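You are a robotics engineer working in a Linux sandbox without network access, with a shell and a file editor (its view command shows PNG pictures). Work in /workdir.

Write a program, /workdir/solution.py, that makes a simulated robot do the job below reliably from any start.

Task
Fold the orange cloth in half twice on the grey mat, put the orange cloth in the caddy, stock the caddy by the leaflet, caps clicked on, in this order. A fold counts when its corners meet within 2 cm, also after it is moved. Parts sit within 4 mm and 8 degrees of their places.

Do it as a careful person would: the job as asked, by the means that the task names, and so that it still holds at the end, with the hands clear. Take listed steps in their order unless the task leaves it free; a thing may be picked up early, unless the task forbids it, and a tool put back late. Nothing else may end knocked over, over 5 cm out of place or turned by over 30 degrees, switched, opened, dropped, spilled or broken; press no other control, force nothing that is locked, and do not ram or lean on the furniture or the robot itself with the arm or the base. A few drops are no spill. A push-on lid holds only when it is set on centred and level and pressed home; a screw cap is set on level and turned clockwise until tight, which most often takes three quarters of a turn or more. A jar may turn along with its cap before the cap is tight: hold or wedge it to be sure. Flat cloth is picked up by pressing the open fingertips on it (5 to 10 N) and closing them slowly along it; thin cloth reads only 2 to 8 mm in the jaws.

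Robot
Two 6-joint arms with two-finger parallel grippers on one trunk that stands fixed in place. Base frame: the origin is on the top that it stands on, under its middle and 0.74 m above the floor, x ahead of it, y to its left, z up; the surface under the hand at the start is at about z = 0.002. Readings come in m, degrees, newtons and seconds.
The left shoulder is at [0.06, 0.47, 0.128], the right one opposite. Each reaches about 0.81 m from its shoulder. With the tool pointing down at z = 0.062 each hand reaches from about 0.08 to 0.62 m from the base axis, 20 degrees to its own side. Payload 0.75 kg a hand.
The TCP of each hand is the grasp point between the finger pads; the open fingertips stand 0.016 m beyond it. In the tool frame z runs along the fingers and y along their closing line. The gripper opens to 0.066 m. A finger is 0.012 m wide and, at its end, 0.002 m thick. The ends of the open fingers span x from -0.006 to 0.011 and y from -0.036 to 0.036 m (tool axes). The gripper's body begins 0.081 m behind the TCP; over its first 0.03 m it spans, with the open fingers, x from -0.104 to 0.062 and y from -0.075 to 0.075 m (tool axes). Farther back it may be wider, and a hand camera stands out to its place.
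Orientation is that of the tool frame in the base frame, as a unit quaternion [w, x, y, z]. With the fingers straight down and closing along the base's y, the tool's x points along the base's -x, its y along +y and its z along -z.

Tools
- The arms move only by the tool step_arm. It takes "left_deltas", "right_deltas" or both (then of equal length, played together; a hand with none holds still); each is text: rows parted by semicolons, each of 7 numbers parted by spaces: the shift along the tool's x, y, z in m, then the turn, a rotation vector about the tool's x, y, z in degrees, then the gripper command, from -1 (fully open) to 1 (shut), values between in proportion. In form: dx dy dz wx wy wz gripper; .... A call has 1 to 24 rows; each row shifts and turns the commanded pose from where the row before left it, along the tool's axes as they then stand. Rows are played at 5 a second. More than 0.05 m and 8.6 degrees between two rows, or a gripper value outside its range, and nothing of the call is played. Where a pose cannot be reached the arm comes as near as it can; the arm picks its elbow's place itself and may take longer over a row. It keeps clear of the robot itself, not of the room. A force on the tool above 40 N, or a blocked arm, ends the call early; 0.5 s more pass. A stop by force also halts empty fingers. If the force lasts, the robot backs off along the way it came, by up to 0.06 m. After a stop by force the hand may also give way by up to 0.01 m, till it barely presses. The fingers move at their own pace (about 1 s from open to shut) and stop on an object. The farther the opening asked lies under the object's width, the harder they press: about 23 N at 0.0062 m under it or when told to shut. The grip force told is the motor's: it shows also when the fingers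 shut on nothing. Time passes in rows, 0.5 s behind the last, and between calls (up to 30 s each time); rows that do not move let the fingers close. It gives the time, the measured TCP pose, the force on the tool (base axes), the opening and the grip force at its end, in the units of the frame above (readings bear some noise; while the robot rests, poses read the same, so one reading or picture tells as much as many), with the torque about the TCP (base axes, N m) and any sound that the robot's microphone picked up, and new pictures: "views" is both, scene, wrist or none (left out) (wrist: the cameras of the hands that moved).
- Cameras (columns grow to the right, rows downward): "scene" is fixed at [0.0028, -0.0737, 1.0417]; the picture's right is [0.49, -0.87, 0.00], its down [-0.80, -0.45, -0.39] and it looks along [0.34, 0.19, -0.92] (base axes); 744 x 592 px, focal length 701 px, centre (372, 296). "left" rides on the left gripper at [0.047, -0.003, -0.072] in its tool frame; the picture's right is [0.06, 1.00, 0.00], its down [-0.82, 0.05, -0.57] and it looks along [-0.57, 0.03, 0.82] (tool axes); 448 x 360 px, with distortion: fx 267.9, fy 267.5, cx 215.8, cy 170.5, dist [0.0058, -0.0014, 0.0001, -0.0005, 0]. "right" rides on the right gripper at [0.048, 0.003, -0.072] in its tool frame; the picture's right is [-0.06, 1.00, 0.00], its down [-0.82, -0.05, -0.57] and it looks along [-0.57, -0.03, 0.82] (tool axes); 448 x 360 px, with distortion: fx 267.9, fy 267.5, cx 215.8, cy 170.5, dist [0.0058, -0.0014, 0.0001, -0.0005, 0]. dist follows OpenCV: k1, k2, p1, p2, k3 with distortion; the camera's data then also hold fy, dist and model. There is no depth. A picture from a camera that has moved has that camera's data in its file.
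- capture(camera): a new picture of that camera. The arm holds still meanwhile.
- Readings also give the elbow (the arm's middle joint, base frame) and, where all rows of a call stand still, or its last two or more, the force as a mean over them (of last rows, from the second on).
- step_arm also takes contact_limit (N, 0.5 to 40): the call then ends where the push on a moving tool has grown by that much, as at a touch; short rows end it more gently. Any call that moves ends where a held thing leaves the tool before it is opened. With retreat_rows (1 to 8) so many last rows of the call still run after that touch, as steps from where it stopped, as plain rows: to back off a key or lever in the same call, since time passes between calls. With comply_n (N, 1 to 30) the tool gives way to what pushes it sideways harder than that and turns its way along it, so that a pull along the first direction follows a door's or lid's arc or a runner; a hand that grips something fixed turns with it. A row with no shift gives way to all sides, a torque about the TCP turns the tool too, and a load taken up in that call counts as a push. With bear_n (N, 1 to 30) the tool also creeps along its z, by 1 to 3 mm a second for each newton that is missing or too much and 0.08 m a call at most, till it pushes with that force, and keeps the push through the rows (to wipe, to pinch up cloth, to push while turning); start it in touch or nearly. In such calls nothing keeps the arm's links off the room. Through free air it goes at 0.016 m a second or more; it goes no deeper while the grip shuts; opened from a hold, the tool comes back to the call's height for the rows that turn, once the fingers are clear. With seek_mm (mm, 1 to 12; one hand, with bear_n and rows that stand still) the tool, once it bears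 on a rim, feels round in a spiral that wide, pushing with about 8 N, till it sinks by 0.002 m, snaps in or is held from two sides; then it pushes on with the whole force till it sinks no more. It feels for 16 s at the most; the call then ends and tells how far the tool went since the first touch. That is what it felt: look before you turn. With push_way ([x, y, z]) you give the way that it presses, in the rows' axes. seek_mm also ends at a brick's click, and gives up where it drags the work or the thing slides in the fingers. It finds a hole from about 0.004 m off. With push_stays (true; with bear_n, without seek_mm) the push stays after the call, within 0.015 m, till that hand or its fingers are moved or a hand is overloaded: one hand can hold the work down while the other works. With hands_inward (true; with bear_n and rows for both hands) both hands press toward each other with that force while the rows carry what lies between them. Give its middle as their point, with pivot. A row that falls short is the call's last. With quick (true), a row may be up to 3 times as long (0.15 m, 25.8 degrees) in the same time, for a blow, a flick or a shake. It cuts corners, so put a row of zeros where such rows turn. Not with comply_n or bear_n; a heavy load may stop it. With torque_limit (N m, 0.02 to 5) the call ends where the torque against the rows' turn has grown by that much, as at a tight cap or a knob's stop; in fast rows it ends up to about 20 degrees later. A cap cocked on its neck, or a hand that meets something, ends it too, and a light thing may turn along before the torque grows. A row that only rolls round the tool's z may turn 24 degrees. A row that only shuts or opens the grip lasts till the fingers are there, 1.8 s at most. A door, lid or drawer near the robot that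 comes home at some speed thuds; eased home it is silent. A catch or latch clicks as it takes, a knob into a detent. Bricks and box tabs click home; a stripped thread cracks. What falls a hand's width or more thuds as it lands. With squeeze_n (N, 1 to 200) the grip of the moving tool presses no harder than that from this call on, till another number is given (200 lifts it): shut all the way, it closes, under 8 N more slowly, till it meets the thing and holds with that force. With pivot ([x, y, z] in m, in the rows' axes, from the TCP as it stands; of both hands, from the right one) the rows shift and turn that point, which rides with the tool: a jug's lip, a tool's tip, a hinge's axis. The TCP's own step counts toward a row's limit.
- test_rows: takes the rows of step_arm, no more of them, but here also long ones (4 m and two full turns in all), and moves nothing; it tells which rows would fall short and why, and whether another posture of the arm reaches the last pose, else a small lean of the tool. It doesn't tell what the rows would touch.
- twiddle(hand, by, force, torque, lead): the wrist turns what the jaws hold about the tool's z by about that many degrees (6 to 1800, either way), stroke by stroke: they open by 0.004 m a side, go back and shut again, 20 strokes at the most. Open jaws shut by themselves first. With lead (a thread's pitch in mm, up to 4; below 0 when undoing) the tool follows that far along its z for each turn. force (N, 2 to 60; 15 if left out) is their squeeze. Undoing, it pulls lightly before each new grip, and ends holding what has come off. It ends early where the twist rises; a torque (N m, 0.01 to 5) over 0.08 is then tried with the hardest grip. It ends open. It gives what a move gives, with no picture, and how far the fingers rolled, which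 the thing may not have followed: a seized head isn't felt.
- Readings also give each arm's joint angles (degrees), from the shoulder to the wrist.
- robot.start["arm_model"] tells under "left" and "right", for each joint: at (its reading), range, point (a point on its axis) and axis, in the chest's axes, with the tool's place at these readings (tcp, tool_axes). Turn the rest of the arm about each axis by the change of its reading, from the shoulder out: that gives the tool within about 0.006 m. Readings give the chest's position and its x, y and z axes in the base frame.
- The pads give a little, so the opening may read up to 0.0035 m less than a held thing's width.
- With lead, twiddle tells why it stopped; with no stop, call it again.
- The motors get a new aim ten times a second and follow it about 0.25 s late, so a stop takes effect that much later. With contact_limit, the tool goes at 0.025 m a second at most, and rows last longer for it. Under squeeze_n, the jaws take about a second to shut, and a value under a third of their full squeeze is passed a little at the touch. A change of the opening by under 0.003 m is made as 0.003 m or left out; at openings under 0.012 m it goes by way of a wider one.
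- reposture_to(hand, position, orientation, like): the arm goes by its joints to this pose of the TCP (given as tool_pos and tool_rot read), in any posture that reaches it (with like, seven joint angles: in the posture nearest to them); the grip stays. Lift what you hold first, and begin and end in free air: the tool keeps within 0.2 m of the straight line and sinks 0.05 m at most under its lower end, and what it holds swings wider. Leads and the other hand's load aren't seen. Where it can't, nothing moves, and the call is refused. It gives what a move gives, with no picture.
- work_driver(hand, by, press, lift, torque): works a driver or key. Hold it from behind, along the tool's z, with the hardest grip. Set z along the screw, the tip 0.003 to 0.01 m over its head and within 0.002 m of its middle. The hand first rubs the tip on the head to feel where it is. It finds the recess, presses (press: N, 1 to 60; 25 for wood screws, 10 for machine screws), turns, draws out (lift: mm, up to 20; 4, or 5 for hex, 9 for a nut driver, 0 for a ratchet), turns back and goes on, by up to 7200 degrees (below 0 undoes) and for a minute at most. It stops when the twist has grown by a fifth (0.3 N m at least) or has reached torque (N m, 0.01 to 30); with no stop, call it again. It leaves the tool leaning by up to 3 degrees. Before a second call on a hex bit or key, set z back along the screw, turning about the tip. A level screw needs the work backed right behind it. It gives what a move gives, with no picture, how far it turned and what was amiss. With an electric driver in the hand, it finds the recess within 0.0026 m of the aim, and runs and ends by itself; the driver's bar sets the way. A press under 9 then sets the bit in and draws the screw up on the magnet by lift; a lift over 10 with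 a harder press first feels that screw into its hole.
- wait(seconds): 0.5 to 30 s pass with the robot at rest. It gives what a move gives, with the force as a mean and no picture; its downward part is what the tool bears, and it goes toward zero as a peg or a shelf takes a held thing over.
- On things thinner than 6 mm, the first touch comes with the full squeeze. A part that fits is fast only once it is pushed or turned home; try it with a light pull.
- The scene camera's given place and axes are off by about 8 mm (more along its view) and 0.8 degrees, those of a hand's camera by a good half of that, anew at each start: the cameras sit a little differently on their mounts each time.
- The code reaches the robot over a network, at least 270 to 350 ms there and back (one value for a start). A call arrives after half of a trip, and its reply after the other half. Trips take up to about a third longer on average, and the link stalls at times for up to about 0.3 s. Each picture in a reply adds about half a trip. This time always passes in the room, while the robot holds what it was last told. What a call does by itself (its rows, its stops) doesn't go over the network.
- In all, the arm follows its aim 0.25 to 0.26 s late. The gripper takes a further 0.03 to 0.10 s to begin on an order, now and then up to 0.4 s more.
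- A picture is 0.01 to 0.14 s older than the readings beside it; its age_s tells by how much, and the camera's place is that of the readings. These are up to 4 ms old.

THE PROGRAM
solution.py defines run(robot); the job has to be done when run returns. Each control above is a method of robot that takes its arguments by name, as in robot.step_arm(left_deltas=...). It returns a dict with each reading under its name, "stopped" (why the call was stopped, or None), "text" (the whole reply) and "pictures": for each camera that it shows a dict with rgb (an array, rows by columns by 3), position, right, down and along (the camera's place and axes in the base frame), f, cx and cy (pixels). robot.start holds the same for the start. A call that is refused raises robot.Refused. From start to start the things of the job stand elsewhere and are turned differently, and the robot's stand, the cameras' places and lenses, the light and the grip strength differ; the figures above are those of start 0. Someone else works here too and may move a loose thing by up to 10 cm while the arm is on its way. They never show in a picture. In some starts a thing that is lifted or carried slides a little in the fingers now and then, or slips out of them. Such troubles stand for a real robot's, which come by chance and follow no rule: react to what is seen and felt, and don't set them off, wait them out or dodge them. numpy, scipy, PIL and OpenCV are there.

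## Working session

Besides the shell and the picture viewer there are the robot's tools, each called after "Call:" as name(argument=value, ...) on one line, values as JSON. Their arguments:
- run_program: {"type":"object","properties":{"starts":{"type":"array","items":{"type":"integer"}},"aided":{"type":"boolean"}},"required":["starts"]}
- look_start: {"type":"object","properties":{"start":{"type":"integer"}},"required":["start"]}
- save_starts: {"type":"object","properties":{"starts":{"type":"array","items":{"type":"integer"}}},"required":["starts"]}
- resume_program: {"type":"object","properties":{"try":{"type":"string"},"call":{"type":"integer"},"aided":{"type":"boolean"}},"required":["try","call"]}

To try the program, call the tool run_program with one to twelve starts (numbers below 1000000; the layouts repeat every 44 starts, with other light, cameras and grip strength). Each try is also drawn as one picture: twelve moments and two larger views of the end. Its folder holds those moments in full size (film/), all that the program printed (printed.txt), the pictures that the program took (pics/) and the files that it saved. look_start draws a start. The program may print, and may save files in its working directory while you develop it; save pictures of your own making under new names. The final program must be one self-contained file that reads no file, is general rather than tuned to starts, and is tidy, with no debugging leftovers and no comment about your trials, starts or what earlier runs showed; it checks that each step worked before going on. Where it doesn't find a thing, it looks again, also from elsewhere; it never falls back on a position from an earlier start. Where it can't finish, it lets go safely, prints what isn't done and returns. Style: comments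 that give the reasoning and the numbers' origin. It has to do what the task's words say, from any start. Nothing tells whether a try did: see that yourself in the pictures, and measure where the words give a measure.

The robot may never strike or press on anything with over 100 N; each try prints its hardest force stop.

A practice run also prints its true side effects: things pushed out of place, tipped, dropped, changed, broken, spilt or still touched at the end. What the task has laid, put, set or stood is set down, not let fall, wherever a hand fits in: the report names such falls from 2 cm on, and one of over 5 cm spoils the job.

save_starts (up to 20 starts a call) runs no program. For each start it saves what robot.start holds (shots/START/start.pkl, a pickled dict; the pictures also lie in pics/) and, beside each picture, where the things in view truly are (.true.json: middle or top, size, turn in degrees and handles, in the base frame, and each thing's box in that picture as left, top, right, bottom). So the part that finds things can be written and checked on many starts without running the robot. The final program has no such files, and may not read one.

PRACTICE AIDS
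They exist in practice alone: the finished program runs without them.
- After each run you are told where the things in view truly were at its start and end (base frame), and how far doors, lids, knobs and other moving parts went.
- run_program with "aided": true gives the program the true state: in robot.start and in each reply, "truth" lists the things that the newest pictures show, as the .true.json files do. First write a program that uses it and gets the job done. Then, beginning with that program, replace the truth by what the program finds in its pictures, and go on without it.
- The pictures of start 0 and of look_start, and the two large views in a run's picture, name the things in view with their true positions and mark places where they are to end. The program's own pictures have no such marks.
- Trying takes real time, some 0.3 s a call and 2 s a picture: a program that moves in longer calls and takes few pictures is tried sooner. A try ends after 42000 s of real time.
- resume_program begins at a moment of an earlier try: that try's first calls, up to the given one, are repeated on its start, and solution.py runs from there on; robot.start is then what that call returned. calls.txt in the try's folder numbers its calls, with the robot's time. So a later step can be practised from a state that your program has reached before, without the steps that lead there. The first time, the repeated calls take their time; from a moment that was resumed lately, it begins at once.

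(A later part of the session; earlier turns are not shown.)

```bash
cd /workdir && cat src/h_stock.py src/i_run.py
```

```text
# ---------------------------------------------------------------------------------------------
# Stocking the caddy
# ---------------------------------------------------------------------------------------------

HAND = "left"       # the parts and the caddy stand on its side
# The leaflet's steps after the cloth: (part, socket, what it goes on, its foot's height on that).
LEAFLET = (("bottle", 0, None, 0), ("blue cap", 0, "bottle", 0.072), ("blower", 1, None, 0),
           ("tube", 2, None, 0), ("black cap", 2, "tube", 0.068),
           ("pot", 3, None, 0), ("lid", 3, "pot", 0.036))
PADS = np.array([0.0, 0.0, 0.009])    # where the pads meet a part, in the tool frame


class Slipped(Exception):
    """What the hand held has left it."""


def left_view(arms, room, load=None):
    """The hand's picture, with a note of where parts cover it."""
    view = arms.view(HAND)
    view.covered = covers(view, room, room.feet)
    if load:
        view.covered |= load.part.cover(view, load.pose(view.tool))
    view.covered = grow(view.covered, 3)
    return view


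def left_views(arms, room, poses, load=None):
    views = []
    for pose in poses:
        travel(arms, {HAND: pose}, look=True)
        views.append(left_view(arms, room, load))
    return views


def note_parts(room, views, names):
    """Find these parts anew, the striking ones first."""
    for name in names:
        room.feet.pop(name, None)
    for name in (name for name in PARTS if name in names):
        foot = find_part(room, name, views)
        if foot is not None:
            room.feet[name] = foot


def find_loose(arms, room, views):
    """Find all loose parts in these views; for what stays missing, look from other sides."""
    loose = [name for name in PARTS if name not in room.stocked]
    note_parts(room, views, loose)
    missing = [name for name in loose if name not in room.feet]
    if missing:
        note_parts(room, views + left_views(arms, room, ELSEWHERE), missing)
    dbg("found", {n: (f[:2] * 1e3).round().astype(int).tolist() for n, f in room.feet.items()})  #DBG


def look_round(arms, room):
    arms.jaws[HAND] = FULL_OPENING
    find_loose(arms, room, seek_caddy(arms, room))


def seek_caddy(arms, room, load=None):
    views = []
    for poses in ([pair[HAND] for pair in SURVEY], ELSEWHERE):
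        views += left_views(arms, room, poses, load)
        if caddy_in_place(room.world, views) or find_caddy(room.world, views):
            return views
    raise Trouble("the caddy was not found")


def best_yaw(room, tip, opening, skip):
    """The turn of the upright hand that leaves it most room, as far as that matters."""
    outward = heading(tip - SHOULDER[HAND])

    def cost(turn):
        poses = [tip_pose(at_height(tip, z), (outward + turn, 0, 0)) for z in (tip[2], SAFE_Z)]
        return (abs(turn) / 20 + 3000 * max(0, 0.02 - room.clearance(poses[0], opening, skip))
                + max(strain(HAND, pose) for pose in poses))
    return outward + min(range(-150, 151, 10), key=cost)


class Load:
    """A part in the fingers. own is its pose in the tool frame, with x toward the camera."""

    def __init__(self, arms, name, foot):
        self.arms, self.name, self.part, self.origin = arms, name, PARTS[name], foot
        p, R = arms.pose(HAND)
        self.own = R.T @ (foot - p) * [1, 0, 1], np.diag([1.0, -1.0, -1.0])
        self.grasped = self.own[0][0]

    def held(self):
        # The pads give by up to 0.0035 and the rubber bulb by some more.
        return self.arms.opening(HAND) > 2 * self.part.radius - 0.009

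    def check(self):
        if not self.held():
            raise Slipped

    def pose(self, tool):
        return tool[0] + tool[1] @ self.own[0], tool[1] @ self.own[1]

    def height_over(self, place):
        return self.pose(self.arms.pose(HAND))[0][2] - place[2]

    def mend(self, tool, foot):
        """Take up where the foot was seen. The grasp explains 2 mm; for more it has swung on the pads."""
        own = (foot - tool[0]) @ tool[1]
        swing = own[0] - np.clip(own[0], self.grasped - 0.002, self.grasped + 0.002)
        self.own = own, rot_y(np.degrees(swing / (own - PADS)[2])) @ np.diag([1.0, -1.0, -1.0])

    def tool_for(self, foot, yaw):
        """The tool pose that has the part upright with its foot here."""
        R = tool_rot(yaw)
        R = rot(np.degrees(np.cross(R @ self.own[1][:, 2], UP))) @ R
        return foot - R @ self.own[0], R


def descend(arms, pose, heights):
    """Down to the pose by stages. Each mends the last one's miss without turning a joint back."""
    return all(arms.move(HAND, (pose[0] + UP * h, pose[1]), step=0.012, rest=1) for h in heights)


def confirm(room, name, view):
    """The foot of a part as this view has it, if it stands about where it is expected, or None."""
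    part, free, expected = PARTS[name], [unhidden(view, room, name)], room.parts()[name]
    pose = part.fit([view], upright(expected), STANDING, free)
    dbg("see", name, ((pose[0] - expected) * 1e3).round(1), np.round(part.likeness([view], pose, free)[0], 2)); dbg_part(view, [(name, pose)], "over " + name)  #DBG
    return at_height(pose[0], expected[2]) if part.likeness([view], pose, free)[0] > 0.4 else None


def pick_up(arms, room, name):
    """Take hold of a standing part from above. Gives its Load, or None if it has to be sought."""
    part = PARTS[name]
    opening = min(2 * part.radius + 0.018, FULL_OPENING)

    def over(height, back=0.0):
        return tip_pose(room.feet[name] - toward(yaw) * back + UP * height, (yaw, 0, 0))

    # Things get moved, so it and the tall parts round it are looked at before the hand goes down.
    yaw = best_yaw(room, room.feet[name] + UP * part.grip, opening, (name,))
    arms.jaws[HAND] = FULL_OPENING
    view, = left_views(arms, room, [over(0.18, 0.04)])
    for other in ("blower", "tube", "pot", "bottle"):
        found = find_part(room, other, [view]) if other in room.feet else None
        if found is not None and norm(found - room.feet[other]) > 0.015:
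            return None
    found = confirm(room, name, view)
    if found is None:
        return None
    room.feet[name], arms.jaws[HAND] = found, opening
    if not arms.move(HAND, over(0.15), over(part.height + 0.012), look=True):
        return None
    found = confirm(room, name, arms.view(HAND))
    if found is None:
        return None
    room.feet[name] = found
    if not descend(arms, over(part.grip), (0.008, 0)):
        return None
    arms.set_jaws({HAND: 0}, look=True, squeeze_n=part.squeeze)
    load = Load(arms, name, found)
    dbg("grip", name, arms.opening(HAND), arms.reply["left_grasp_force"], (load.own[0] * 1e3).round(1)); dbg_held(arms, load)  #DBG
    if not load.held():
        arms.set_jaws({HAND: opening})
        return None
    del room.feet[name]
    return load


def arc_middle(view, centre, radius, image):
    """The middle of a level circle, from the falling edge along its side toward the camera, or None."""
    outward = np.array([toward(heading(view.at - centre) + a) for a in range(-64, 65, 8)])
    for span in (7, 4, 3):
        points = centre + radius * outward
        i, found, _ = view.find_edges(points, np.cross(UP, outward), outward, image, span, 0.25)
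        if len(i) < 11:
            return None
        beyond = norm(view.on_plane(found, centre[2]) - centre) - radius
        fit = least_squares(lambda shift: outward[i, :2] @ shift - beyond, [0, 0], loss="cauchy", f_scale=3e-4)
        centre = centre + [*fit.x, 0]
    return centre


def take_aim(arms, room, load, own, rim, skip):
    """Bring a part over its place. Gives that place as the arm has to aim at it and the hand's yaw."""
    world, part = room.world, load.part
    for _ in range(3):
        yaw = best_yaw(room, world.point("caddy", own) + UP * (part.grip + 0.008), 2 * part.radius + 0.01, skip)
        p, R = load.tool_for(world.point("caddy", own), yaw)
        view, = left_views(arms, room, [(at_height(p, SAFE_Z), R)], load)
        load.check()
        if caddy_in_place(world, [view]):
            break
        seek_caddy(arms, room, load)
    else:
        raise Trouble("the caddy does not stay in its place")
    p, R = load.tool_for(world.point("caddy", own), yaw)
    arms.move(HAND, (at_height(p, SAFE_Z), R), (p + UP * (rim + 0.018), R), look=True)
    load.check()
    view = left_view(arms, room, load)
    caddy_in_place(world, [view], CLOSE)
    return view.for_arm(world.point("caddy", own)), yaw


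def feel_about(arms, load, aim, yaw, count, pitch):
    """Tool poses for so many tries round the aim, each with the part lifted clear over it first.

    The play of a fit is finer than the arm's aim. The tries follow a sunflower's spiral.
    """
    for k in range(count):
        p, R = load.tool_for(aim + pitch * np.sqrt(k) * toward(137.5 * k), yaw)
        height = load.height_over(aim)
        if k:
            arms.push(HAND, shifted(arms, HAND, UP * 0.005), rows=2)
        arms.move(HAND, (p + UP * (height + (0.003 if k else -0.002)), R), rest=1)
        load.check()
        yield p, R


def sink(arms, load, aim, pose, heights):
    """Lower a part by stages for as long as it follows, so that it meets a rim with a few N only."""
    for height in heights:
        way = load.height_over(aim) - height
        if way > 0.002:
            arms.push(HAND, (pose[0] + UP * height, pose[1]), rows=2 + int(way / 0.006))
            dbg_at(arms, load, aim)  #DBG
        if load.height_over(aim) > height + 0.0025:
            return False
    return True


def set_in(arms, room, load, socket, aim, yaw, pitch):
    """One try at lowering a part into its socket, which leaves it half a mm of play all round."""
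    # Held a little away from the camera, the foot leaves a dark gap to the socket's rim that shows where both are.
    for back in (0.002, 0.005):
        p, R = load.tool_for(aim + toward(yaw) * back, yaw)
        arms.move(HAND, (p + UP * (SOCKET_DEPTH + 0.012), R), (p + UP * (SOCKET_DEPTH + 0.006), R), step=0.006, look=True)
        load.check()
        view = arms.view(HAND)
        mouth, foot = room.world.point("caddy", SOCKETS[socket]), load.pose(view.tool)[0]
        level = np.exp(view.light)
        level /= np.median(level[view.teal()])
        seen = arc_middle(view, mouth, SOCKET_RADII[socket], -level), arc_middle(view, foot, load.part.profile[0, 1], level)
        dbg("gap", [None if a is None else ((a - b) @ R * 1e3)[:2].round(1).tolist() for a, b in zip(seen, (mouth, foot))]); dbg_held(arms, load, SOCKETS[socket])  #DBG
        if all(middle is not None for middle in seen):
            aim = view.for_arm(seen[0] - UP * SOCKET_DEPTH)
            load.mend(view.tool, seen[1])
            break
    for p, R in feel_about(arms, load, aim, yaw, 5, pitch):
        if sink(arms, load, aim, (p, R), SOCKET_DEPTH - np.array([0.003, 0.007])):
            arms.push(HAND, (p, R), 3)
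            dbg_at(arms, load, aim, 3)  #DBG
            # A part that has slid down between the fingers meets the floor that much sooner.
            if load.height_over(aim) < 0.008:
                return True
    return False


def press_on(arms, load, aim, yaw, rim, pitch):
    """One try at pressing a cap home, which is heard as a snap."""
    descend(arms, load.tool_for(aim, yaw), (rim + 0.009, rim + 0.003))
    snaps = arms.snaps
    for k, (p, R) in enumerate(feel_about(arms, load, aim, yaw, 10, pitch)):
        # Half a mm off, a cap stops on the neck's bead, 4 to 9 mm high; much force there would twist it.
        # One that has slid in the fingers only seems to stop there, so a fair push is tried now and then.
        if sink(arms, load, aim, (p, R), (max(rim - 0.005, 0.004), 0.004, 0)) or k % 3 == 2:
            for force in (8, 13, 18, 23, 28, 33):
                short = load.height_over(aim)
                if arms.snaps > snaps or (short > 0.003 and force > 18):
                    break
                arms.push(HAND, (p + UP * short, R), force, 2)
                dbg_at(arms, load, aim, force)  #DBG
        if arms.snaps > snaps:
            return True
    return False


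def put_in(arms, room, load, socket, under, seat):
    """Set a part in its socket or press a cap on. Says whether it got home."""
    part = load.part
    own = SOCKETS[socket] + UP * (seat - SOCKET_DEPTH)
    rim = PARTS[under].height - seat if under else SOCKET_DEPTH
    for pitch in (0.0007, 0.001):
        aim, yaw = take_aim(arms, room, load, own, rim, (under,))
        if under:
            home = press_on(arms, load, aim, yaw, rim, pitch)
        else:
            home = set_in(arms, room, load, socket, aim, yaw, pitch)
        arms.push(HAND, arms.pose(HAND), rows=2)
        if home:
            arms.set_jaws({HAND: 2 * part.radius + 0.01}, rows=2)
            room.stocked[load.name] = own
        arms.move(HAND, shifted(arms, HAND, UP * (part.height - part.grip + 0.02)), step=0.012)
        if home:
            return True
    return False


def put_back(arms, room, load):
    """Stand a part where it came from. A new grasp mends whatever it did in the fingers."""
    part = load.part
    opening = min(2 * part.radius + 0.018, FULL_OPENING)
    p, R = load.tool_for(load.origin, best_yaw(room, load.origin + UP * part.grip, opening, ()))
    travel(arms, {HAND: (p + UP * 0.015, R)})
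    sink(arms, load, load.origin, (p, R), (0.008, 0.003, -0.002))
    arms.set_jaws({HAND: opening}, rows=4)
    room.feet[load.name] = load.origin
    arms.move(HAND, shifted(arms, HAND, UP * (part.height - part.grip + 0.02)), step=0.012)


def stock(arms, room, name, place):
    dbg_tag(name); dbg_save("pre" + name.replace(" ", ""), arms, feet=room.feet, stocked=room.stocked)  #DBG
    for attempt in range(5):
        if attempt or name not in room.feet:
            look_round(arms, room)
        load = name in room.feet and pick_up(arms, room, name)
        try:
            if load and put_in(arms, room, load, *place):
                dbg_result(arms, room, name)  #DBG
                return
            if load:
                put_back(arms, room, load)
        except Slipped:
            pass
        except Trouble:
            put_back(arms, room, load)
            raise
        dbg_lost(arms, name, load)  #DBG
    raise Trouble(f"the {name} is not in its place")
# ---------------------------------------------------------------------------------------------
# The job
# ---------------------------------------------------------------------------------------------

def withdraw(arms):
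    """Open both hands, which hold nothing aloft, and take them clear."""
    arms.set_jaws({side: max(0.026, min(arms.opening(side) + 0.012, FULL_OPENING)) for side in SHOULDER}, rows=2)
    travel(arms, PARKED)


def run(robot):
    arms = Arms(robot, World())
    room, to_do = Room(arms.world), ["cloth", *(step[0] for step in LEAFLET)]
    try:
        views = survey(arms)
        dbg_save("survey", arms)  #DBG
        find_loose(arms, room, [view for view in views if view.side == HAND][:len(SURVEY)])
        fold_and_stow(arms, room)
        to_do.remove("cloth")
        look_round(arms, room)
        for name, *place in LEAFLET:
            stock(arms, room, name, place)
            to_do.remove(name)
    except (Trouble, robot.Refused) as reason:
        print(f"Not done: {', '.join(to_do)} ({reason}).")
    withdraw(arms)
```

```bash
cd /workdir && cat src/e_find.py src/d_room.py
```

```text
# ---------------------------------------------------------------------------------------------
# Finding the parts
# ---------------------------------------------------------------------------------------------


class Part:
    """A turned part. Its frame has the origin in the middle of its foot and z along its axis.

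    profile: (height, radius) in mm, measured in side views, as far up as it has its own colour.
    grip: the height of the fingertips (mm) that hold it, and the squeeze (N).
    posts: (radius, height) in mm of the cylinders that enclose it.
    colour: the mask of its pixels in a view. contrast: an image that falls at its outline.
    marks: rings of a telling colour as (height, radius, degrees that they face up, colour).
    """

    def __init__(self, profile, posts, grip, colour, contrast, marks, plain_top=True):
        self.profile, self.posts = np.array(profile) * 1e-3, np.array(posts) * 1e-3
        self.colour, self.contrast, self.marks = colour, contrast, marks
        self.radius, self.height = self.posts.max(0)
        self.grip, self.squeeze = grip[0] * 1e-3, grip[1]
        self.middle = self.profile[:, 0].max() / 2
        self.points = np.array([toward(a) * r + UP * z for z, r in self.profile for a in range(0, 360, 12)])
        self.ring = np.arange(len(self.points)) // 30
        self.rings = len(profile) - (not plain_top)

    def outline(self, view, pose):
        """Points along the outline as the view has it, with their tangents and outward ways."""
        points = pose[0] + self.points @ pose[1].T
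        pixels = view.pixels(points)
        hull = cv2.convexHull(pixels.astype(np.float32), returnPoints=False).ravel()
        at, along = [np.zeros((0, 3))], [np.zeros((0, 3))]
        for a, b in zip(hull, np.roll(hull, -1)):
            lower, upper = sorted(self.ring[[a, b]])
            if upper - lower <= 1 and upper < self.rings:    # other sides of the hull bridge a hollow
                count = int(min(norm(pixels[b] - pixels[a]) / 4, 40)) + 1
                at.append(points[a] + np.outer((np.arange(count) + 0.5) / count, points[b] - points[a]))
                along.append(np.tile(unit(points[b] - points[a]), (count, 1)))
        at, along = np.vstack(at), np.vstack(along)
        return at, along, at - points.mean(0)

    def cover(self, view, pose):
        """The pixels that the part may take up."""
        mask = np.zeros(view.shape, np.uint8)
        for radius, height in self.posts:
            rims = np.array([toward(a) * radius + UP * z for z in (0, height) for a in range(0, 360, 30)])
            rims = pose[0] + rims @ pose[1].T
            if view.depth(rims).min() > 0.02:
                cv2.fillConvexPoly(mask, cv2.convexHull(np.round(view.pixels(rims)).astype(np.int32)), 1)
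        return mask > 0

    def fit(self, views, pose, spread, free, contrast=None, spans=(16, 12, 8, 5, 3, 3)):
        """Fit the pose to the outline. spread: how far it may be off along and about its own axes."""
        start, images = pose, [(contrast or self.contrast)(view) for view in views]
        axes = np.kron(np.eye(2), pose[1])
        for span in spans:
            H = axes / np.square(spread) @ axes.T
            g = H @ difference(pose, start)
            for view, image, unhidden in zip(views, images, free):
                at, along, outward = self.outline(view, pose)
                i, found, normal = view.find_edges(at, along, outward, image, span, 0.15, unhidden)
                slopes = view.slopes(at[i], normal)
                J = np.hstack([slopes * 1e-3, np.radians(np.cross(at[i] - pose[0], slopes))])
                miss = ((view.pixels(at[i]) - found) * normal).sum(1)
                weights = 1 / (max(1.0, span / 3) ** 2 + miss ** 2)
                H += J.T @ (J * weights[:, None])
                g += J.T @ (weights * miss)
            pose = moved(pose, -np.linalg.solve(H, g))
        return pose

    def likeness(self, views, pose, free):
        """Two shares: how well the part's colour fills its outline and ends there, and its marks show."""
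        hits, seen = np.zeros((2, 1 + len(self.marks)))
        round_it = np.array([toward(a) for a in range(0, 360, 20)]) @ pose[1].T
        for view, unhidden in zip(views, free):
            at, _, outward = self.outline(view, pose)
            inside, edge, mask = view.pixels(at - outward * 0.3), view.pixels(at), self.colour(view)
            outside = edge + unit(edge - inside) * np.maximum(4, norm(edge - inside) * 0.8)[:, None]
            shown = sample(unhidden, inside, 0, False) & sample(unhidden, outside, 0, False)
            hits[0] += np.sum(shown * (1.0 * sample(mask, inside, 0) - sample(mask, outside, 0))) / max(len(at), 1)
            seen[0] += shown.sum() / max(len(at), 1)
            for k, (z, radius, rise, colour) in enumerate(self.marks, 1):
                points = pose[0] + (pose[1][:, 2] * z + round_it * radius) * 1e-3
                facing = unit(round_it + pose[1][:, 2] * np.tan(np.radians(rise)))
                # What is seen at a grazing angle blurs with its neighbours, and counts for less.
                shown = np.clip(3 * (unit(view.at - points) * facing).sum(1) - 0.6, 0, 1)
                shown *= sample(unhidden, view.pixels(points), 0, False)
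                hits[k] += np.mean(shown * sample(colour(view), view.pixels(points), 0))
                seen[k] += shown.mean()
        shares = hits / (seen + 0.05)
        return max(shares[0], 0), shares[1:].min()


def is_red(view):
    return (view.red > 0.8) & (view.red > -1.5 * view.blue)


def is_yellow(view):
    return (view.blue < -0.85) & (view.red > 0.05) & (view.red < 0.15 - 0.28 * view.blue)


def is_green(view):
    return (view.red < -0.05) & (view.blue < -0.2 + 0.15 * view.red) & ~view.teal()


def is_lime(view):
    return (view.red < 0.02) & (view.blue < -0.7) & (view.blue < 2 * view.red)


def is_blue(view):
    return (view.blue > 0.05) & (view.red < -0.2)


def is_bluish(view):
    return (view.blue - view.red > 0.1) & (view.blue > -0.15)


def is_white(view):
    return (view.blue - view.red > -0.56) & (np.abs(view.red) < 0.2) & (view.light > view.table_light - 0.7)


def is_dark(view):
    return (view.light < view.table_light - 0.7) & (np.abs(view.red - 0.2) < 0.4) & (view.blue > -0.5)


def is_black(view):
    return (view.light < view.table_light - 0.6) & (view.blue > -0.36) & (np.abs(view.red - 0.1) < 0.3)


# In the order of the search: the plainer parts are looked for where the striking ones are not.
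PARTS = {
    "blower": Part([(0, 20.5), (26, 21), (40, 23.2), (50, 23.3), (60, 20.8), (70, 16.5), (81, 6)],
                   [(23.5, 74), (10, 118)], (31, 10), is_red, lambda v: -v.tealness, [(55, 22, 15, is_red)]),
    "tube": Part([(0, 12.5), (67, 12.5), (77, 9.5)], [(12.5, 79)], (39, 200),
                 is_yellow, lambda v: v.tealness + v.warmth, [(55, 11, 30, is_yellow)], plain_top=False),
    "pot": Part([(0, 17), (36, 17), (44, 14.5)], [(17, 44)], (24, 200),
                is_green, lambda v: v.tealness, [(44, 7, 89, is_lime)]),
    "blue cap": Part([(0, 12), (29, 11.7)], [(12, 29)], (7, 200), is_blue, lambda v: -v.warmth, [(29, 6, 89, is_blue)]),
    "bottle": Part([(0, 15.8), (66, 15.8), (74, 11.5), (85, 9)], [(16, 74), (10, 96)], (40, 200),
                   lambda v: is_white(v) | is_bluish(v), lambda v: -v.warmth,
                   [(51, 15.8, 0, is_blue), (72, 12.5, 30, is_white)]),
    "lid": Part([(0, 18), (15, 17.7)], [(18, 15)], (3.5, 200), is_green, lambda v: v.tealness, [(15, 11, 89, is_green)]),
    "black cap": Part([(0, 13), (17, 12.7)], [(13, 17)], (4, 200), is_dark, lambda v: -v.light, [(17, 7, 89, is_black)])}
STANDING = np.r_[15, 15, 0.3, 0.01, 0.01, 0.01]
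LIKE_ENOUGH = 0.25


def upright(foot):
    return np.asarray(foot, float), np.eye(3)


def covers(view, room, but=()):
    masks = [PARTS[name].cover(view, upright(foot)) for name, foot in room.parts().items() if name not in but]
    return np.any([np.zeros(view.shape, bool), *masks], 0)


def unhidden(view, room, name):
    """The pixels where no finger and no other known part can hide this one or pass for it."""
    return view.free & ~covers(view, room, (name,))


def find_part(room, name, views):
    """The foot of a part that stands on the table, or None."""
    part = PARTS[name]
    free = [unhidden(view, room, name) for view in views]
    height, radius, rise, telling = part.marks[0]
    guesses = []
    for view, shown in zip(views, free):
        for blob in blobs(grow(grow(telling(view) & shown, 2), -3), 15)[:10]:
            middle = view.on_plane(np.argwhere(blob).mean(0)[::-1], height * 1e-3)
            area = blob.sum() * (view.depth(middle) / view.focal[0]) ** 2
            if 0.2 * part.radius ** 2 < area < 3 * part.radius * (part.height + 2 * part.radius):
                # Of an upright wall only the half toward the camera shows.
                behind = unit(at_height(middle - view.at, 0)) * 0.7e-3 * radius * (rise == 0)
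                guesses.append(at_height(middle, 0) + behind)
    best = LIKE_ENOUGH, None
    for k, foot in enumerate(guesses):
        if room.on_table(foot) and all(norm(foot - earlier) > 0.006 for earlier in guesses[:k]):
            near = [i for i, view in enumerate(views) if view.sees((foot + UP * part.middle)[None])[0]]
            near_views, near_free = [views[i] for i in near], [free[i] for i in near]
            pose = part.fit(near_views, upright(foot), STANDING, near_free)
            likeness = np.prod(part.likeness(near_views, pose, near_free))
            if likeness > best[0]:
                best = likeness, at_height(pose[0], 0)
            dbg_like(name, foot, pose[0], likeness, len(near))  #DBG
    return best[1]
# ---------------------------------------------------------------------------------------------
# Keeping clear of things
# ---------------------------------------------------------------------------------------------


def box_points(low, high, spacing=0.014):
    ticks = [np.linspace(a, b, 2 + int((b - a) / spacing)) for a, b in zip(low, high)]
    grid = np.stack(np.meshgrid(*ticks), -1).reshape(-1, 3)
    return grid[((grid == low) | (grid == high)).any(1)]


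def box_distance(points, low, high):
    beyond = np.maximum(low - points, points - high)
    return norm(np.maximum(beyond, 0)) + np.minimum(beyond.max(-1), 0)


def post_distance(points, foot, radius, height):
    """Distance from an upright cylinder."""
    out, up = norm(points[..., :2] - foot[:2]) - radius, points[..., 2] - foot[2] - height
    return np.hypot(np.maximum(out, 0), np.maximum(up, 0)) + np.minimum(np.maximum(out, up), 0)


# Pictures show the gripper's body as a cross within its stated box: the fingers' rail, a housing
# on a stalk, the camera opposite it, and the wrist behind them (tool frame).
HAND_BOXES = np.array([[[-0.035, -0.075, -0.125], [0.035, 0.075, -0.081]],
                       [[-0.106, -0.027, -0.145], [-0.035, 0.027, -0.081]],
                       [[0.035, -0.013, -0.1], [0.064, 0.013, -0.065]],
                       [[-0.038, -0.038, -0.24], [0.038, 0.038, -0.125]]])
BODY_POINTS = np.vstack([box_points(*box) for box in HAND_BOXES])
FOREARM_RADIUS = 0.045


def finger_points(opening):
    """Points round both fingers, which widen from their ends as finger_lines() tells."""
    back = np.linspace(0, 0.09, 16)[:, None, None]
    across, out = np.linspace(0, 1, 5)[:, None], np.linspace(0, 1, 3)
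    x = (0.0074 + 0.18 * back) * across + np.maximum(-0.0028 - 0.363 * back, -0.033) * (1 - across)
    y = opening / 2 + np.minimum(0.002 + 0.511 * back, 0.042) * out
    finger = np.stack(np.broadcast_arrays(x, y, TIP[2] - back), -1).reshape(-1, 3)
    return np.vstack([finger, finger * [1, -1, 1]])


def forearm_points(side, pose):
    elbow, wrist = forward(side, inverse(side, *pose))[2][2:4]
    return np.linspace(elbow, wrist, 9)


def hands_gap(poses):
    """The room between the two hands and their forearms."""
    gaps = []
    for side, other in itertools.permutations(poses):
        (p, R), (q, S) = poses[side], poses[other]
        for points, radius in ((p + BODY_POINTS[::2] @ R.T, 0), (forearm_points(side, (p, R)), FOREARM_RADIUS)):
            gaps += [box_distance((points - q) @ S, *box).min() - radius for box in HAND_BOXES]
    left, right = (forearm_points(side, poses[side]) for side in SHOULDER)
    return min(*gaps, norm(left[:, None] - right).min() - 2 * FOREARM_RADIUS)


class Room:
    """What stands on the table."""

    def __init__(self, world):
        self.world = world
        self.feet, self.stocked = {}, {}    # of the parts: on the table, and in the caddy's frame

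    def parts(self):
        return {**self.feet, **{name: self.world.point("caddy", own) for name, own in self.stocked.items()}}

    def on_table(self, p):
        """Whether a part can stand here: beside the caddy, short of the leaflet, within reach."""
        return (box_distance(self.world.own("caddy", p), BLOCK[0], TRAY[1]) > 0.003
                and -0.08 < p[0] < self.world.pose("mat")[0][0] + 0.21
                and 0.09 < norm((p - SHOULDER["left"])[:2]) < 0.68)

    def distance(self, points, skip=()):
        # The leaflet leans back by 36 degrees from about the mat's far edge, on the caddy's side.
        mat = self.world.pose("mat")[0]
        leaflet = np.maximum((mat[0] + 0.168 - points[:, 0]) * 0.81 + points[:, 2] * 0.59,
                             mat[1] + 0.21 - points[:, 1])
        found = [leaflet, mat[0] + 0.36 - points[:, 0], post_distance(points, np.zeros(3), 0.045, 1)]
        found += [post_distance(points, shoulder, 0.075, 0.06) for shoulder in SHOULDER.values()]
        own = self.world.own("caddy", points)
        inside_tray = (TRAY_HALF - np.abs(own - TRAY_MIDDLE)[:, :2]).min(1)
        found += [box_distance(own, *BLOCK), np.maximum(box_distance(own, *TRAY), inside_tray)]
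        for name, foot in self.parts().items():
            if name not in skip:
                found += [post_distance(points, foot, *post) for post in PARTS[name].posts]
        return np.min(found, 0)

    def clearance(self, pose, opening, skip=()):
        """The least room round the hand. The table counts only for what is not a finger."""
        p, R = pose
        body, fingers = p + BODY_POINTS @ R.T, p + finger_points(opening) @ R.T
        return min(body[:, 2].min(), self.distance(np.vstack([body, fingers]), skip).min())


def tip_pose(tip, angles):
    """The TCP pose that has the fingertips' end at this place; angles as tool_rot() takes them."""
    R = tool_rot(*angles)
    return tip - R @ TIP, R


def strain(side, pose):
    """A cost, in the measure of degrees of tilt, that grows as the elbow straightens."""
    return 3 * max(0, 62 - inverse(side, *pose)[2]) if reachable(side, *pose) else np.inf


def wrist_roll(side, place):
    return inverse(side, *tip_pose(*place))[5]


def stances(room, side, choices, opening, rises=(0,), skip=(), most=30):
    """The usable ones among (cost, fingertip place, angles), best first, also when so much higher."""
    rated = [(cost + np.hypot(*angles[1:]) + max(strain(side, tip_pose(tip + UP * h, angles)) for h in rises),
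              tip, angles) for cost, tip, angles in choices]
    usable = []
    for cost, tip, angles in sorted(rated, key=lambda choice: choice[0]):
        if cost == np.inf or len(usable) == most:
            break
        clear = min(room.clearance(tip_pose(tip + UP * h, angles), opening, skip) for h in rises)
        if clear > 0.008:
            usable.append((cost + 3000 * max(0, 0.022 - clear), tip, angles))
    return sorted(usable, key=lambda choice: choice[0])


def good_stances(room, choices, opening, rises=(0,)):
    """For one hand or two that leave each other room: {side: (fingertip place, angles)}, best first.

    There is one for each way round that the wrists can be rolled.
    """
    each = [[(cost, place, wrist_roll(side, place) > 0)
             for cost, *place in stances(room, side, options, opening, rises, most=60)]
            for side, options in choices.items()]
    given = set()
    for together in sorted(itertools.product(*each), key=lambda pair: sum(choice[0] for choice in pair)):
        _, places, rolls = zip(*together)
        poses = {side: tip_pose(*place) for side, place in zip(choices, places)}
        if rolls not in given and (len(poses) == 1 or hands_gap(poses) > 0.02):
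            given.add(rolls)
            yield dict(zip(choices, places))


def best_stance(room, choices, opening, rises=(0,)):
    return next(good_stances(room, choices, opening, rises), None)


def aloft(side, pose):
    """The pose lifted to the safe height, and drawn toward the shoulder if that overstretches the arm."""
    p, R = at_height(pose[0], max(pose[0][2], SAFE_Z)), pose[1]
    while inverse(side, p, R)[2] < 42:
        p = p + 0.005 * unit(at_height(SHOULDER[side] - p, 0))
    return p, R


def travel(arms, goals, look=False):
    """Up to the safe height, across and down. A hand that would be in the way is parked first."""
    def routes(ends):
        return {side: [aloft(side, arms.pose(side)), aloft(side, end), end] for side, end in ends.items()}

    def roomy(ends):
        ways = {side: [arms.pose(side)] * 9 for side in SHOULDER}
        ways.update({side: between(side, *route[:2], np.linspace(0.2, 1, 8)) + route[2:]
                     for side, route in routes(ends).items()})
        return all(hands_gap(dict(zip(ways, poses))) > 0.015 for poses in zip(*ways.values()))

    if not roomy(goals):
        arms.move_all(routes(PARKED))
    return arms.move_all(routes(goals), look=look)
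```

```bash
cd /workdir && cat src/c_arm.py src/a_kin.py
```

```text
# ---------------------------------------------------------------------------------------------
# Moving the arms
# ---------------------------------------------------------------------------------------------

ROWS_PER_CALL = 24
ROW_TURN = 6.0      # of the 8.6 degrees that a row may turn; the rest is room for the trailing
TRAVEL = 0.03       # m a row (0.15 m/s) in free air
GIVE = 0.2          # degrees that a joint's reading lags for each N m, measured against the table
SAFE_Z = 0.19       # the fingertips then clear the tallest part, 0.118, with a cap in them


def trailing(side, joints, way):
    """How far each joint's command lies ahead of its reading; way (-1 to 1) is how it last turned.

    Measured in free air: the friction has a fixed part and one that grows with the load, and the
    shoulder also droops under the load.
    """
    load = gravity_torque(side, joints)
    friction = np.array([0.12, 0.15, 0.1, 0.12, 0.12, 0.12]) + np.array([0, 0.1, 0.07, 0, 0, 0]) * np.abs(load)
    return way * friction - np.array([0, 0.17, 0, 0, 0, 0]) * load


class Arms:
    """Both arms, addressed in true poses.

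    Rows are steps from the last command, which is never told. It is taken to lie ahead of the
    joint readings by the trailing, so each move also makes up for what the one before fell short.
    """

    def __init__(self, robot, world):
        self.robot, self.world, self.reply = robot, world, robot.start
        self.way = {side: np.zeros(6) for side in SHOULDER}
        self.snaps = 0      # heard so far
        self.lead = {}      # of a command that was left beyond something firm
        self.jaws = {side: self.opening(side) for side in SHOULDER}

    def joints(self, side):
        return inverse(side, *read_pose(self.reply, side))

    def pose(self, side):
        return self.world.tool_pose(side, self.joints(side))

    def tip(self, side):
        p, R = self.pose(side)
        return p + R @ TIP

    def opening(self, side):
        return self.reply[side + "_opening"]

    def told(self, side):
        """The joint readings that the last command would give in free air."""
        return self.joints(side) + self.lead.get(side, 0)

    def play(self, tracks, look=False, tied=False, **options):
        """Run equally long tracks of (joint readings, opening), one per hand, as rows.

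        Says whether they ran to their end. What hands fall short that are tied to something is
        not made up for: that would wind the soft arms up, and they would spring when let go.
        """
        steps = [self.steps(side, track) for side, track in tracks.items()]
        rows = []
        for together in zip(*steps):    # a step that is too long for one row is split
            parts = 1 + int(max(max(norm(shift) / 0.049, norm(turn) / 8.5) for shift, turn, _ in together))
            rows += [[" ".join(f"{v:.6f}" for v in (*shift @ rot(turn * k / parts) / parts, *turn / parts, grip))
                      for shift, turn, grip in together] for k in range(parts)]
        for first in range(0, len(rows), ROWS_PER_CALL):
            lines = zip(*rows[first:first + ROWS_PER_CALL])
            last = first + ROWS_PER_CALL >= len(rows)
            self.reply = self.robot.step_arm(**{side + "_deltas": "; ".join(own) for side, own in zip(tracks, lines)},
                                             views="wrist" if look and last else "none", **options)
            self.snaps += "snap" in self.reply["text"]
            dbg_move(self, {s: t[first:first + ROWS_PER_CALL] or t for s, t in tracks.items()}, options)  #DBG
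            if self.reply["stopped"] or "out of reach" in self.reply["text"]:
                return False
        if tied:
            self.lead.update({side: track[-1][0] - self.joints(side) for side, track in tracks.items()})
        return True

    def steps(self, side, track):
        """(shift, turn, gripper command) from each command of the track to the next."""
        before, steps = self.told(side), []
        self.lead.pop(side, None)
        p0, R0 = forward(side, before + trailing(side, before, self.way[side]))[:2]
        for joints, self.jaws[side] in track:
            # A joint that is asked for a tenth of a degree or more counts as turning that way.
            self.way[side] = np.clip(self.way[side] + 20 * (joints - before), -1, 1)
            p, R = forward(side, joints + trailing(side, joints, self.way[side]))[:2]
            steps.append((R0.T @ (p - p0), rotvec(R0.T @ R), np.clip(1 - 2 * self.jaws[side] / FULL_OPENING, -1, 1)))
            before, p0, R0 = joints, p, R
        return steps

    def track(self, routes, step):
        """Tracks along routes of poses; the hands pass their n-th poses at the same time."""
        tracks = {side: [] for side in routes}
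        here = {side: self.world.tool_pose(side, self.told(side)) for side in routes}
        *_, last = legs = list(zip(*routes.values()))
        for leg in legs:
            count = 0 if leg is not last else 1
            for side, end in zip(routes, leg):
                swing, roll = swing_and_roll(side, here[side], end)
                count = max(count, norm(end[0] - here[side][0]) / step, np.hypot(norm(swing), roll) / ROW_TURN)
            count = int(np.ceil(count - 1e-3))
            for side, end in zip(routes, leg):
                poses = between(side, here[side], end, np.linspace(0, 1, count + 1)[1:])
                tracks[side] += [(self.world.joints_for(side, pose), self.jaws[side]) for pose in poses]
                here[side] = end
        return tracks

    def move_all(self, routes, step=TRAVEL, rest=0, look=False, **options):
        tracks = self.track(routes, step)
        # A picture is up to 0.14 s older than its readings, so the hand rests a row before it.
        rest = max(rest, int(look))
        return self.play({side: t + t[-1:] * rest for side, t in tracks.items()}, look, **options)

    def move(self, side, *route, **options):
        return self.move_all({side: route}, **options)

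    def set_jaws(self, openings, rows=1, look=False, **options):
        tracks = {side: [(self.joints(side), o)
                         for o in np.linspace(self.jaws[side], opening, rows + 1)[1:]]
                  for side, opening in openings.items()}
        return self.play(tracks, look, **options)

    def settle(self, poses, within=0.001, tries=3):
        """Move again till the fingertips lie this close to where the poses put them."""
        for _ in range(tries):
            off = {side: [pose] for side, pose in poses.items()
                   if norm(self.tip(side) - pose[0] - pose[1] @ TIP) > within}
            if off:
                self.move_all(off, rest=1)

    def push(self, side, pose, force=0.0, rows=4):
        """Go to a pose that may be blocked, and press down on it with this force.

        Each joint is led by its own share of the load. A command that merely lies lower would
        tilt the soft arm and drag the work sideways.
        """
        start, end = self.told(side), self.world.joints_for(side, pose)
        end = end - GIVE * force * jacobian(side, end)[2]
        track = [(joints, self.jaws[side]) for joints in np.linspace(start, end, rows + 1)[1:]]
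        self.play({side: track + track[-1:]}, tied=True)

    def view(self, side):
        """The hand's picture at the end of the last move, or a new one."""
        if side not in self.reply.get("pictures", {}):
            self.reply = {**self.reply, "pictures": self.robot.capture(camera=side)["pictures"]}
        return View(self.reply, side, self.world)

    def look(self, poses):
        self.move_all({side: [pose] for side, pose in poses.items()}, look=True)
        return [self.view(side) for side in poses]


# ---------------------------------------------------------------------------------------------
# The first look round
# ---------------------------------------------------------------------------------------------

def survey_pose(x, y, yaw):
    return np.array([x, y, 0.27]), tool_rot(yaw, -12)


# Places over the table from which the cameras cover all that the hands can reach. The fingers hide
# the lower corners of a picture, so the views overlap and turn.
SURVEY = [{"left": survey_pose(*left), "right": survey_pose(*right)} for left, right in (
    ((0.33, 0.42, 0), (0.27, -0.16, 10)), ((0.30, 0.24, 0), (0.25, -0.30, 40)),
    ((0.33, 0.20, -50), (0.36, -0.34, 90)), ((0.27, 0.32, -110), (0.20, -0.22, -10)),
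    ((0.30, 0.42, -150), (0.40, -0.26, 130)), ((0.42, 0.36, -120), (0.30, -0.22, 60)))]
ELSEWHERE = [survey_pose(*place) for place in (
    (0.26, 0.50, 20), (0.40, 0.46, -60), (0.38, 0.24, 60), (0.28, 0.16, 40), (0.22, 0.14, -60),
    (0.26, 0.10, -140), (0.16, 0.24, -150), (0.24, 0.30, 170))]
PARKED = {"left": (np.array([0.30, 0.36, 0.27]), tool_rot(-20)),
          "right": (np.array([0.28, -0.44, 0.27]), tool_rot(20))}


def check_poses(side, target, turns, leans, height):
    """Reachable poses that look at the target from several sides."""
    outward = heading(target - SHOULDER[side])
    poses = [looking_at(target, outward + turn, lean, height) for turn, lean in zip(turns, leans)]
    return [pose for pose in poses if reachable(side, *pose) and pose[0][0] < 0.45]


def survey(arms):
    """Find the mat and the caddy, and calibrate both arms on them. Gives the views."""
    world = arms.world
    arms.set_jaws({side: FULL_OPENING for side in SHOULDER})
    views = [view for poses in SURVEY for view in arms.look(poses)]
    for side in SHOULDER:
        own = [view for view in views if view.side == side]
        world.mounts[side] = (np.mean([v.given_mount[0] for v in own], 0),
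                              Rotation.from_matrix([v.given_mount[1] for v in own]).mean().as_matrix())
        world.learn_cast(own)
    world.adjust(views, ("fingers",), WIDE)

    for thing, find, sides in (("mat", find_mat, ("right", "left")), ("caddy", find_caddy, ("left",))):
        if not find(world, [view for view in views if view.side in sides]):
            views += [view for pose in ELSEWHERE for view in arms.look({"left": pose, "right": PARKED["right"]})]
            if not find(world, [view for view in views if view.side in sides]):
                raise Trouble(f"the {thing} was not found")
    world.adjust(views, ("mat", "caddy"), WIDE, keep=False)

    # Lower and leaning postures, like those of the work, pin the joints' zeros down.
    middle = world.pose("mat")[0]
    for offset, turns, leans in (((0.12, 0.1), (-25, 25), (25, 10)), ((-0.1, 0.1), (-70, 0, 70), (0, 20, 0)),
                                 ((0.1, -0.1), (-40, 40), (-15, 15))):
        for pose in check_poses("right", middle + [*offset, 0], turns, leans, 0.16):
            views += arms.look({"right": pose})
    arms.move("right", PARKED["right"])
    for target, turns, leans in ((world.point("caddy", SOCKETS.mean(0)), (-100, -35, 35, 100), (0, -15, 0, 0)),
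                                 (middle + [-0.05, 0.13, 0], (-20, 15), (15, 30)),
                                 (middle + [0.08, 0.08, 0], (0,), (35,))):
        for pose in check_poses("left", target, turns, leans, 0.18):
            views += arms.look({"left": pose})
    arms.move("left", PARKED["left"])
    world.adjust(views, ("mat", "caddy"), WIDE)
    return views
"""Fold a cloth twice, lay it in the caddy and stock the caddy as its leaflet shows.

Lengths are in m and angles in degrees. Poses are (position, rotation matrix) in the base frame.
"""
import itertools

import cv2
import numpy as np
from scipy import ndimage
from scipy.optimize import least_squares
from scipy.spatial.transform import Rotation


class Trouble(Exception):
    """A step that cannot be finished."""


# ---------------------------------------------------------------------------------------------
# Geometry and kinematics
# ---------------------------------------------------------------------------------------------

UP = np.array([0.0, 0.0, 1.0])
FINGERS_DOWN = np.diag([-1.0, 1.0, -1.0])

# The chain of robot.start["arm_model"] with all joints at zero: a turning base, shoulder, elbow
# and a wrist whose three axes meet in one point.
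SHOULDER = {"left": np.array([0.06, 0.47, 0.128]), "right": np.array([0.06, -0.47, 0.128])}
UPPER_ARM = np.array([0.0595, 0.0, 0.3])
FOREARM = 0.3
WRIST_TO_TCP = 0.2
JOINT_RANGE = np.array([[-175, 175], [-104, 70], [2, 178], [-175, 175], [-105, 126], [-175, 175]])

# The gripper. The middle of the fingertips' end lies 0.016 beyond the TCP and, as they span x
# from -0.006 to 0.011, a little to the camera's side.
FULL_OPENING = 0.066
TIP = np.array([0.0023, 0.0, 0.016])
CAMERA_AT = np.array([0.047, 0.0, -0.072])
CAMERA_LOOKS = np.array([-0.573, 0.0, 0.819])


def rot_y(angle):
    c, s = np.cos(np.radians(angle)), np.sin(np.radians(angle))
    return np.array([[c, 0, s], [0, 1, 0], [-s, 0, c]])


def rot_z(angle):
    c, s = np.cos(np.radians(angle)), np.sin(np.radians(angle))
    return np.array([[c, -s, 0], [s, c, 0], [0, 0, 1]])


def rot(vector):
    """The matrix of a rotation vector."""
    return cv2.Rodrigues(np.radians(np.asarray(vector, float)))[0]


def rotvec(matrix):
    return Rotation.from_matrix(matrix).as_rotvec(degrees=True)


def norm(v):
    return np.linalg.norm(v, axis=-1)


def unit(v):
    return v / (norm(v)[..., None] + 1e-12)


def heading(v):
    return np.degrees(np.arctan2(v[1], v[0]))


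def toward(angle):
    """The level unit vector with this heading."""
    return rot_z(angle)[:, 0]


def wrap(angle, period=360):
    return (angle + period / 2) % period - period / 2


def at_height(p, z):
    return np.array([p[0], p[1], z])


def tool_rot(yaw, lean=0.0, bank=0.0):
    """Fingers down with the camera looking along yaw; lean swings the tips forward along yaw.

    The closing line stays level, so that both fingertips meet a flat top together, unless bank
    swings the tips to the left.
    """
    return rot_z(yaw) @ rot([bank, 0, 0]) @ rot_y(-lean) @ FINGERS_DOWN


def forward(side, q):
    """TCP position and rotation at joint angles q, with each joint's point and axis."""
    base = rot_z(q[0])
    upper = base @ rot_y(q[1])
    fore = upper @ rot_y(q[2])
    rolled = fore @ rot_z(q[3])
    bent = rolled @ rot_y(q[4])
    tool = bent @ rot_z(q[5])
    elbow = SHOULDER[side] + upper @ UPPER_ARM
    wrist = elbow + fore[:, 2] * FOREARM
    points = np.array([SHOULDER[side], SHOULDER[side], elbow, wrist, wrist, wrist])
    axes = np.array([UP, base[:, 1], upper[:, 1], fore[:, 2], rolled[:, 1], bent[:, 2]])
    return wrist + tool[:, 2] * WRIST_TO_TCP, tool, points, axes


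def inverse(side, p, R):
    """Joint angles for a TCP pose, elbow up and wrist bent down. Out of reach: arm straight."""
    wrist = p - R[:, 2] * WRIST_TO_TCP - SHOULDER[side]
    upper = norm(UPPER_ARM)
    offset = np.degrees(np.arctan2(UPPER_ARM[0], UPPER_ARM[2]))
    cos_bend = (wrist @ wrist - upper ** 2 - FOREARM ** 2) / (2 * upper * FOREARM)
    bend = np.arccos(np.clip(cos_bend, -1, 1))
    slant = np.arctan2(norm(wrist[:2]), wrist[2])
    slant -= np.arctan2(FOREARM * np.sin(bend), upper + FOREARM * np.cos(bend))
    q = [heading(wrist), np.degrees(slant) - offset, np.degrees(bend) + offset]
    M = (rot_z(q[0]) @ rot_y(q[1] + q[2])).T @ R
    return np.array(q + [heading(M[:, 2]), np.degrees(np.arccos(np.clip(M[2, 2], -1, 1))),
                         heading([-M[2, 0], M[2, 1]])])


def reachable(side, p, R, margin=6):
    """The margin covers the joints' zero errors. A nearly straight elbow or wrist is shunned,
    since there small steps of the tool ask for large turns of the joints."""
    q = inverse(side, p, R)
    inside = np.all(q > JOINT_RANGE[:, 0] + margin) and np.all(q < JOINT_RANGE[:, 1] - margin)
    return bool(inside and q[2] > 28 + margin and q[4] > 15 and abs(q[3]) < 100)


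def jacobian(side, q):
    """TCP shift (m) and turn (rad) for one radian of each joint."""
    p, _, points, axes = forward(side, q)
    return np.hstack([np.cross(axes, p - points), axes]).T


def gravity_torque(side, q):
    """The joints' load from rough link masses; only its run with the posture matters."""
    _, R, points, axes = forward(side, q)
    elbow, wrist = points[2], points[3]
    links = [(2, 0.8, (SHOULDER[side] + elbow) / 2), (3, 0.6, (elbow + wrist) / 2),
             (5, 0.5, wrist + R[:, 2] * 0.07), (6, 0.1, wrist + R @ [-0.06, 0, 0.1])]
    torque = np.zeros(6)
    for joints, mass, centre in links:
        arm = centre - points[:joints]
        torque[:joints] += 9.81 * mass * (arm[:, 0] * axes[:joints, 1] - arm[:, 1] * axes[:joints, 0])
    return torque


def between(side, start, end, fractions):
    """Poses on the straight way. The tool rolls the way round that its last joint allows."""
    (p0, R0), (p1, R1) = start, end
    swing, roll = swing_and_roll(side, start, end)
    return [(p0 + (p1 - p0) * t, rot(swing * t) @ R0 @ rot_z(roll * t)) for t in fractions]


def swing_and_roll(side, start, end):
    R0, R1 = start[1], end[1]
    axis = np.cross(R0[:, 2], R1[:, 2])
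    swing = unit(axis) * np.degrees(np.arctan2(norm(axis), R0[:, 2] @ R1[:, 2]))
    roll = heading(((rot(swing) @ R0).T @ R1)[:, 0])
    by_joint = inverse(side, *end)[5] - inverse(side, *start)[5]
    return swing, roll + 360 * np.round((by_joint - roll) / 360)


def looking_at(target, yaw, lean, height):
    """The TCP pose at this height whose camera has the target in the middle of its picture."""
    R = tool_rot(yaw, lean)
    ray, offset = R @ CAMERA_LOOKS, R @ CAMERA_AT
    return target - ray * (height + offset[2] - target[2]) / -ray[2] - offset, R
```

```bash
cd /workdir && grep -A1 -h "LOST.*held" runs/1[0-4]*/dbg.txt | cut -c1-420 | head -20; grep -l "LOST.*held" runs/*/dbg.txt; ls dev/*.py | tr '\n' ' '; cat dev/t22.py
```

```text
runs/024_start10/dbg.txt
runs/024_start8/dbg.txt
dev/base.py dev/build.py dev/c1.py dev/c2.py dev/c3.py dev/c4.py dev/cal1.py dev/cal2.py dev/cal3.py dev/cal4.py dev/cl.py dev/cl2.py dev/cl3.py dev/col.py dev/ed.py dev/en.py dev/f_sheet_old.py dev/fake.py dev/fing.py dev/fr.py dev/fr2.py dev/fr3.py dev/g1.py dev/g2.py dev/g3.py dev/g4.py dev/g_cloth_old.py dev/g_fold_128.py dev/g_fold_old.py dev/h1.py dev/hook.py dev/k1.py dev/k2.py dev/k3.py dev/lib.py dev/logv.py dev/m1.py dev/mkset.py dev/mont.py dev/mv.py dev/p1.py dev/p2.py dev/p3.py dev/p4.py dev/p5.py dev/pa1.py dev/pv.py dev/q1.py dev/q2.py dev/replay.py dev/s1.py dev/s2.py dev/s3.py dev/s4.py dev/scene.py dev/sv.py dev/t1.py dev/t10.py dev/t11.py dev/t12.py dev/t2.py dev/t20.py dev/t21.py dev/t22.py dev/t23.py dev/t24.py dev/t3.py dev/t4.py dev/t5.py dev/t6.py dev/t7.py dev/t8.py dev/t9.py dev/top.py dev/tug.py dev/x1.py dev/x10.py dev/x11.py dev/x12.py dev/x13.py dev/x14.py dev/x15.py dev/x16.py dev/x17.py dev/x18.py dev/x19.py dev/x2.py dev/x20.py dev/x21.py dev/x22.py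 dev/x23.py dev/x24.py dev/x25.py dev/x26.py dev/x27.py dev/x28.py dev/x29.py dev/x3.py dev/x30.py dev/x31.py dev/x32.py dev/x33.py dev/x34.py dev/x35.py dev/x36.py dev/x37.py dev/x38.py dev/x39.py dev/x4.py dev/x40.py dev/x41.py dev/x42.py dev/x43.py dev/x44.py dev/x45.py dev/x46.py dev/x47.py dev/x48.py dev/x5.py dev/x50.py dev/x6.py dev/x7.py dev/x8.py dev/x9.py import sys,glob,pickle;sys.path.insert(0,'/workdir/dev')
from replay import *
from multiprocessing import Pool
S=pickle.load(open('/workdir/dev/partset.pkl','rb'))
def one(i):
    r,w,reps,tr=S[i];W=World();vars(W).update(w);room=Room(W);views=[View(rep,'left',W) for rep in reps];L=[]
    lib.dbg_like=lambda n,f,p,l,k:L.append((n,p,l));lib.dbg=lambda *a:0
    note_parts(room,views,list(PARTS));res=[]
    for n in PARTS:
        g=[l for m,p,l in L if m==n and norm((p-tr[n])[:2])<.02];b=[l for m,p,l in L if m==n and norm((p-tr[n])[:2])>=.02]
        res.append((max(g,default=-1),max(b,default=0)))
    return res
with Pool(2) as p:R=np.array(p.map(one,range(len(S))))
for k,n in enumerate(PARTS):
    o=np.argsort(R[:,k,0])[:5];print(n,'low',[(S[i][0],round(float(R[i,k,0]),2)) for i in o],'med %.2f'%np.median(R[:,k,0]),'false',np.sort(R[:,k,1])[-3:].round(2))
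```

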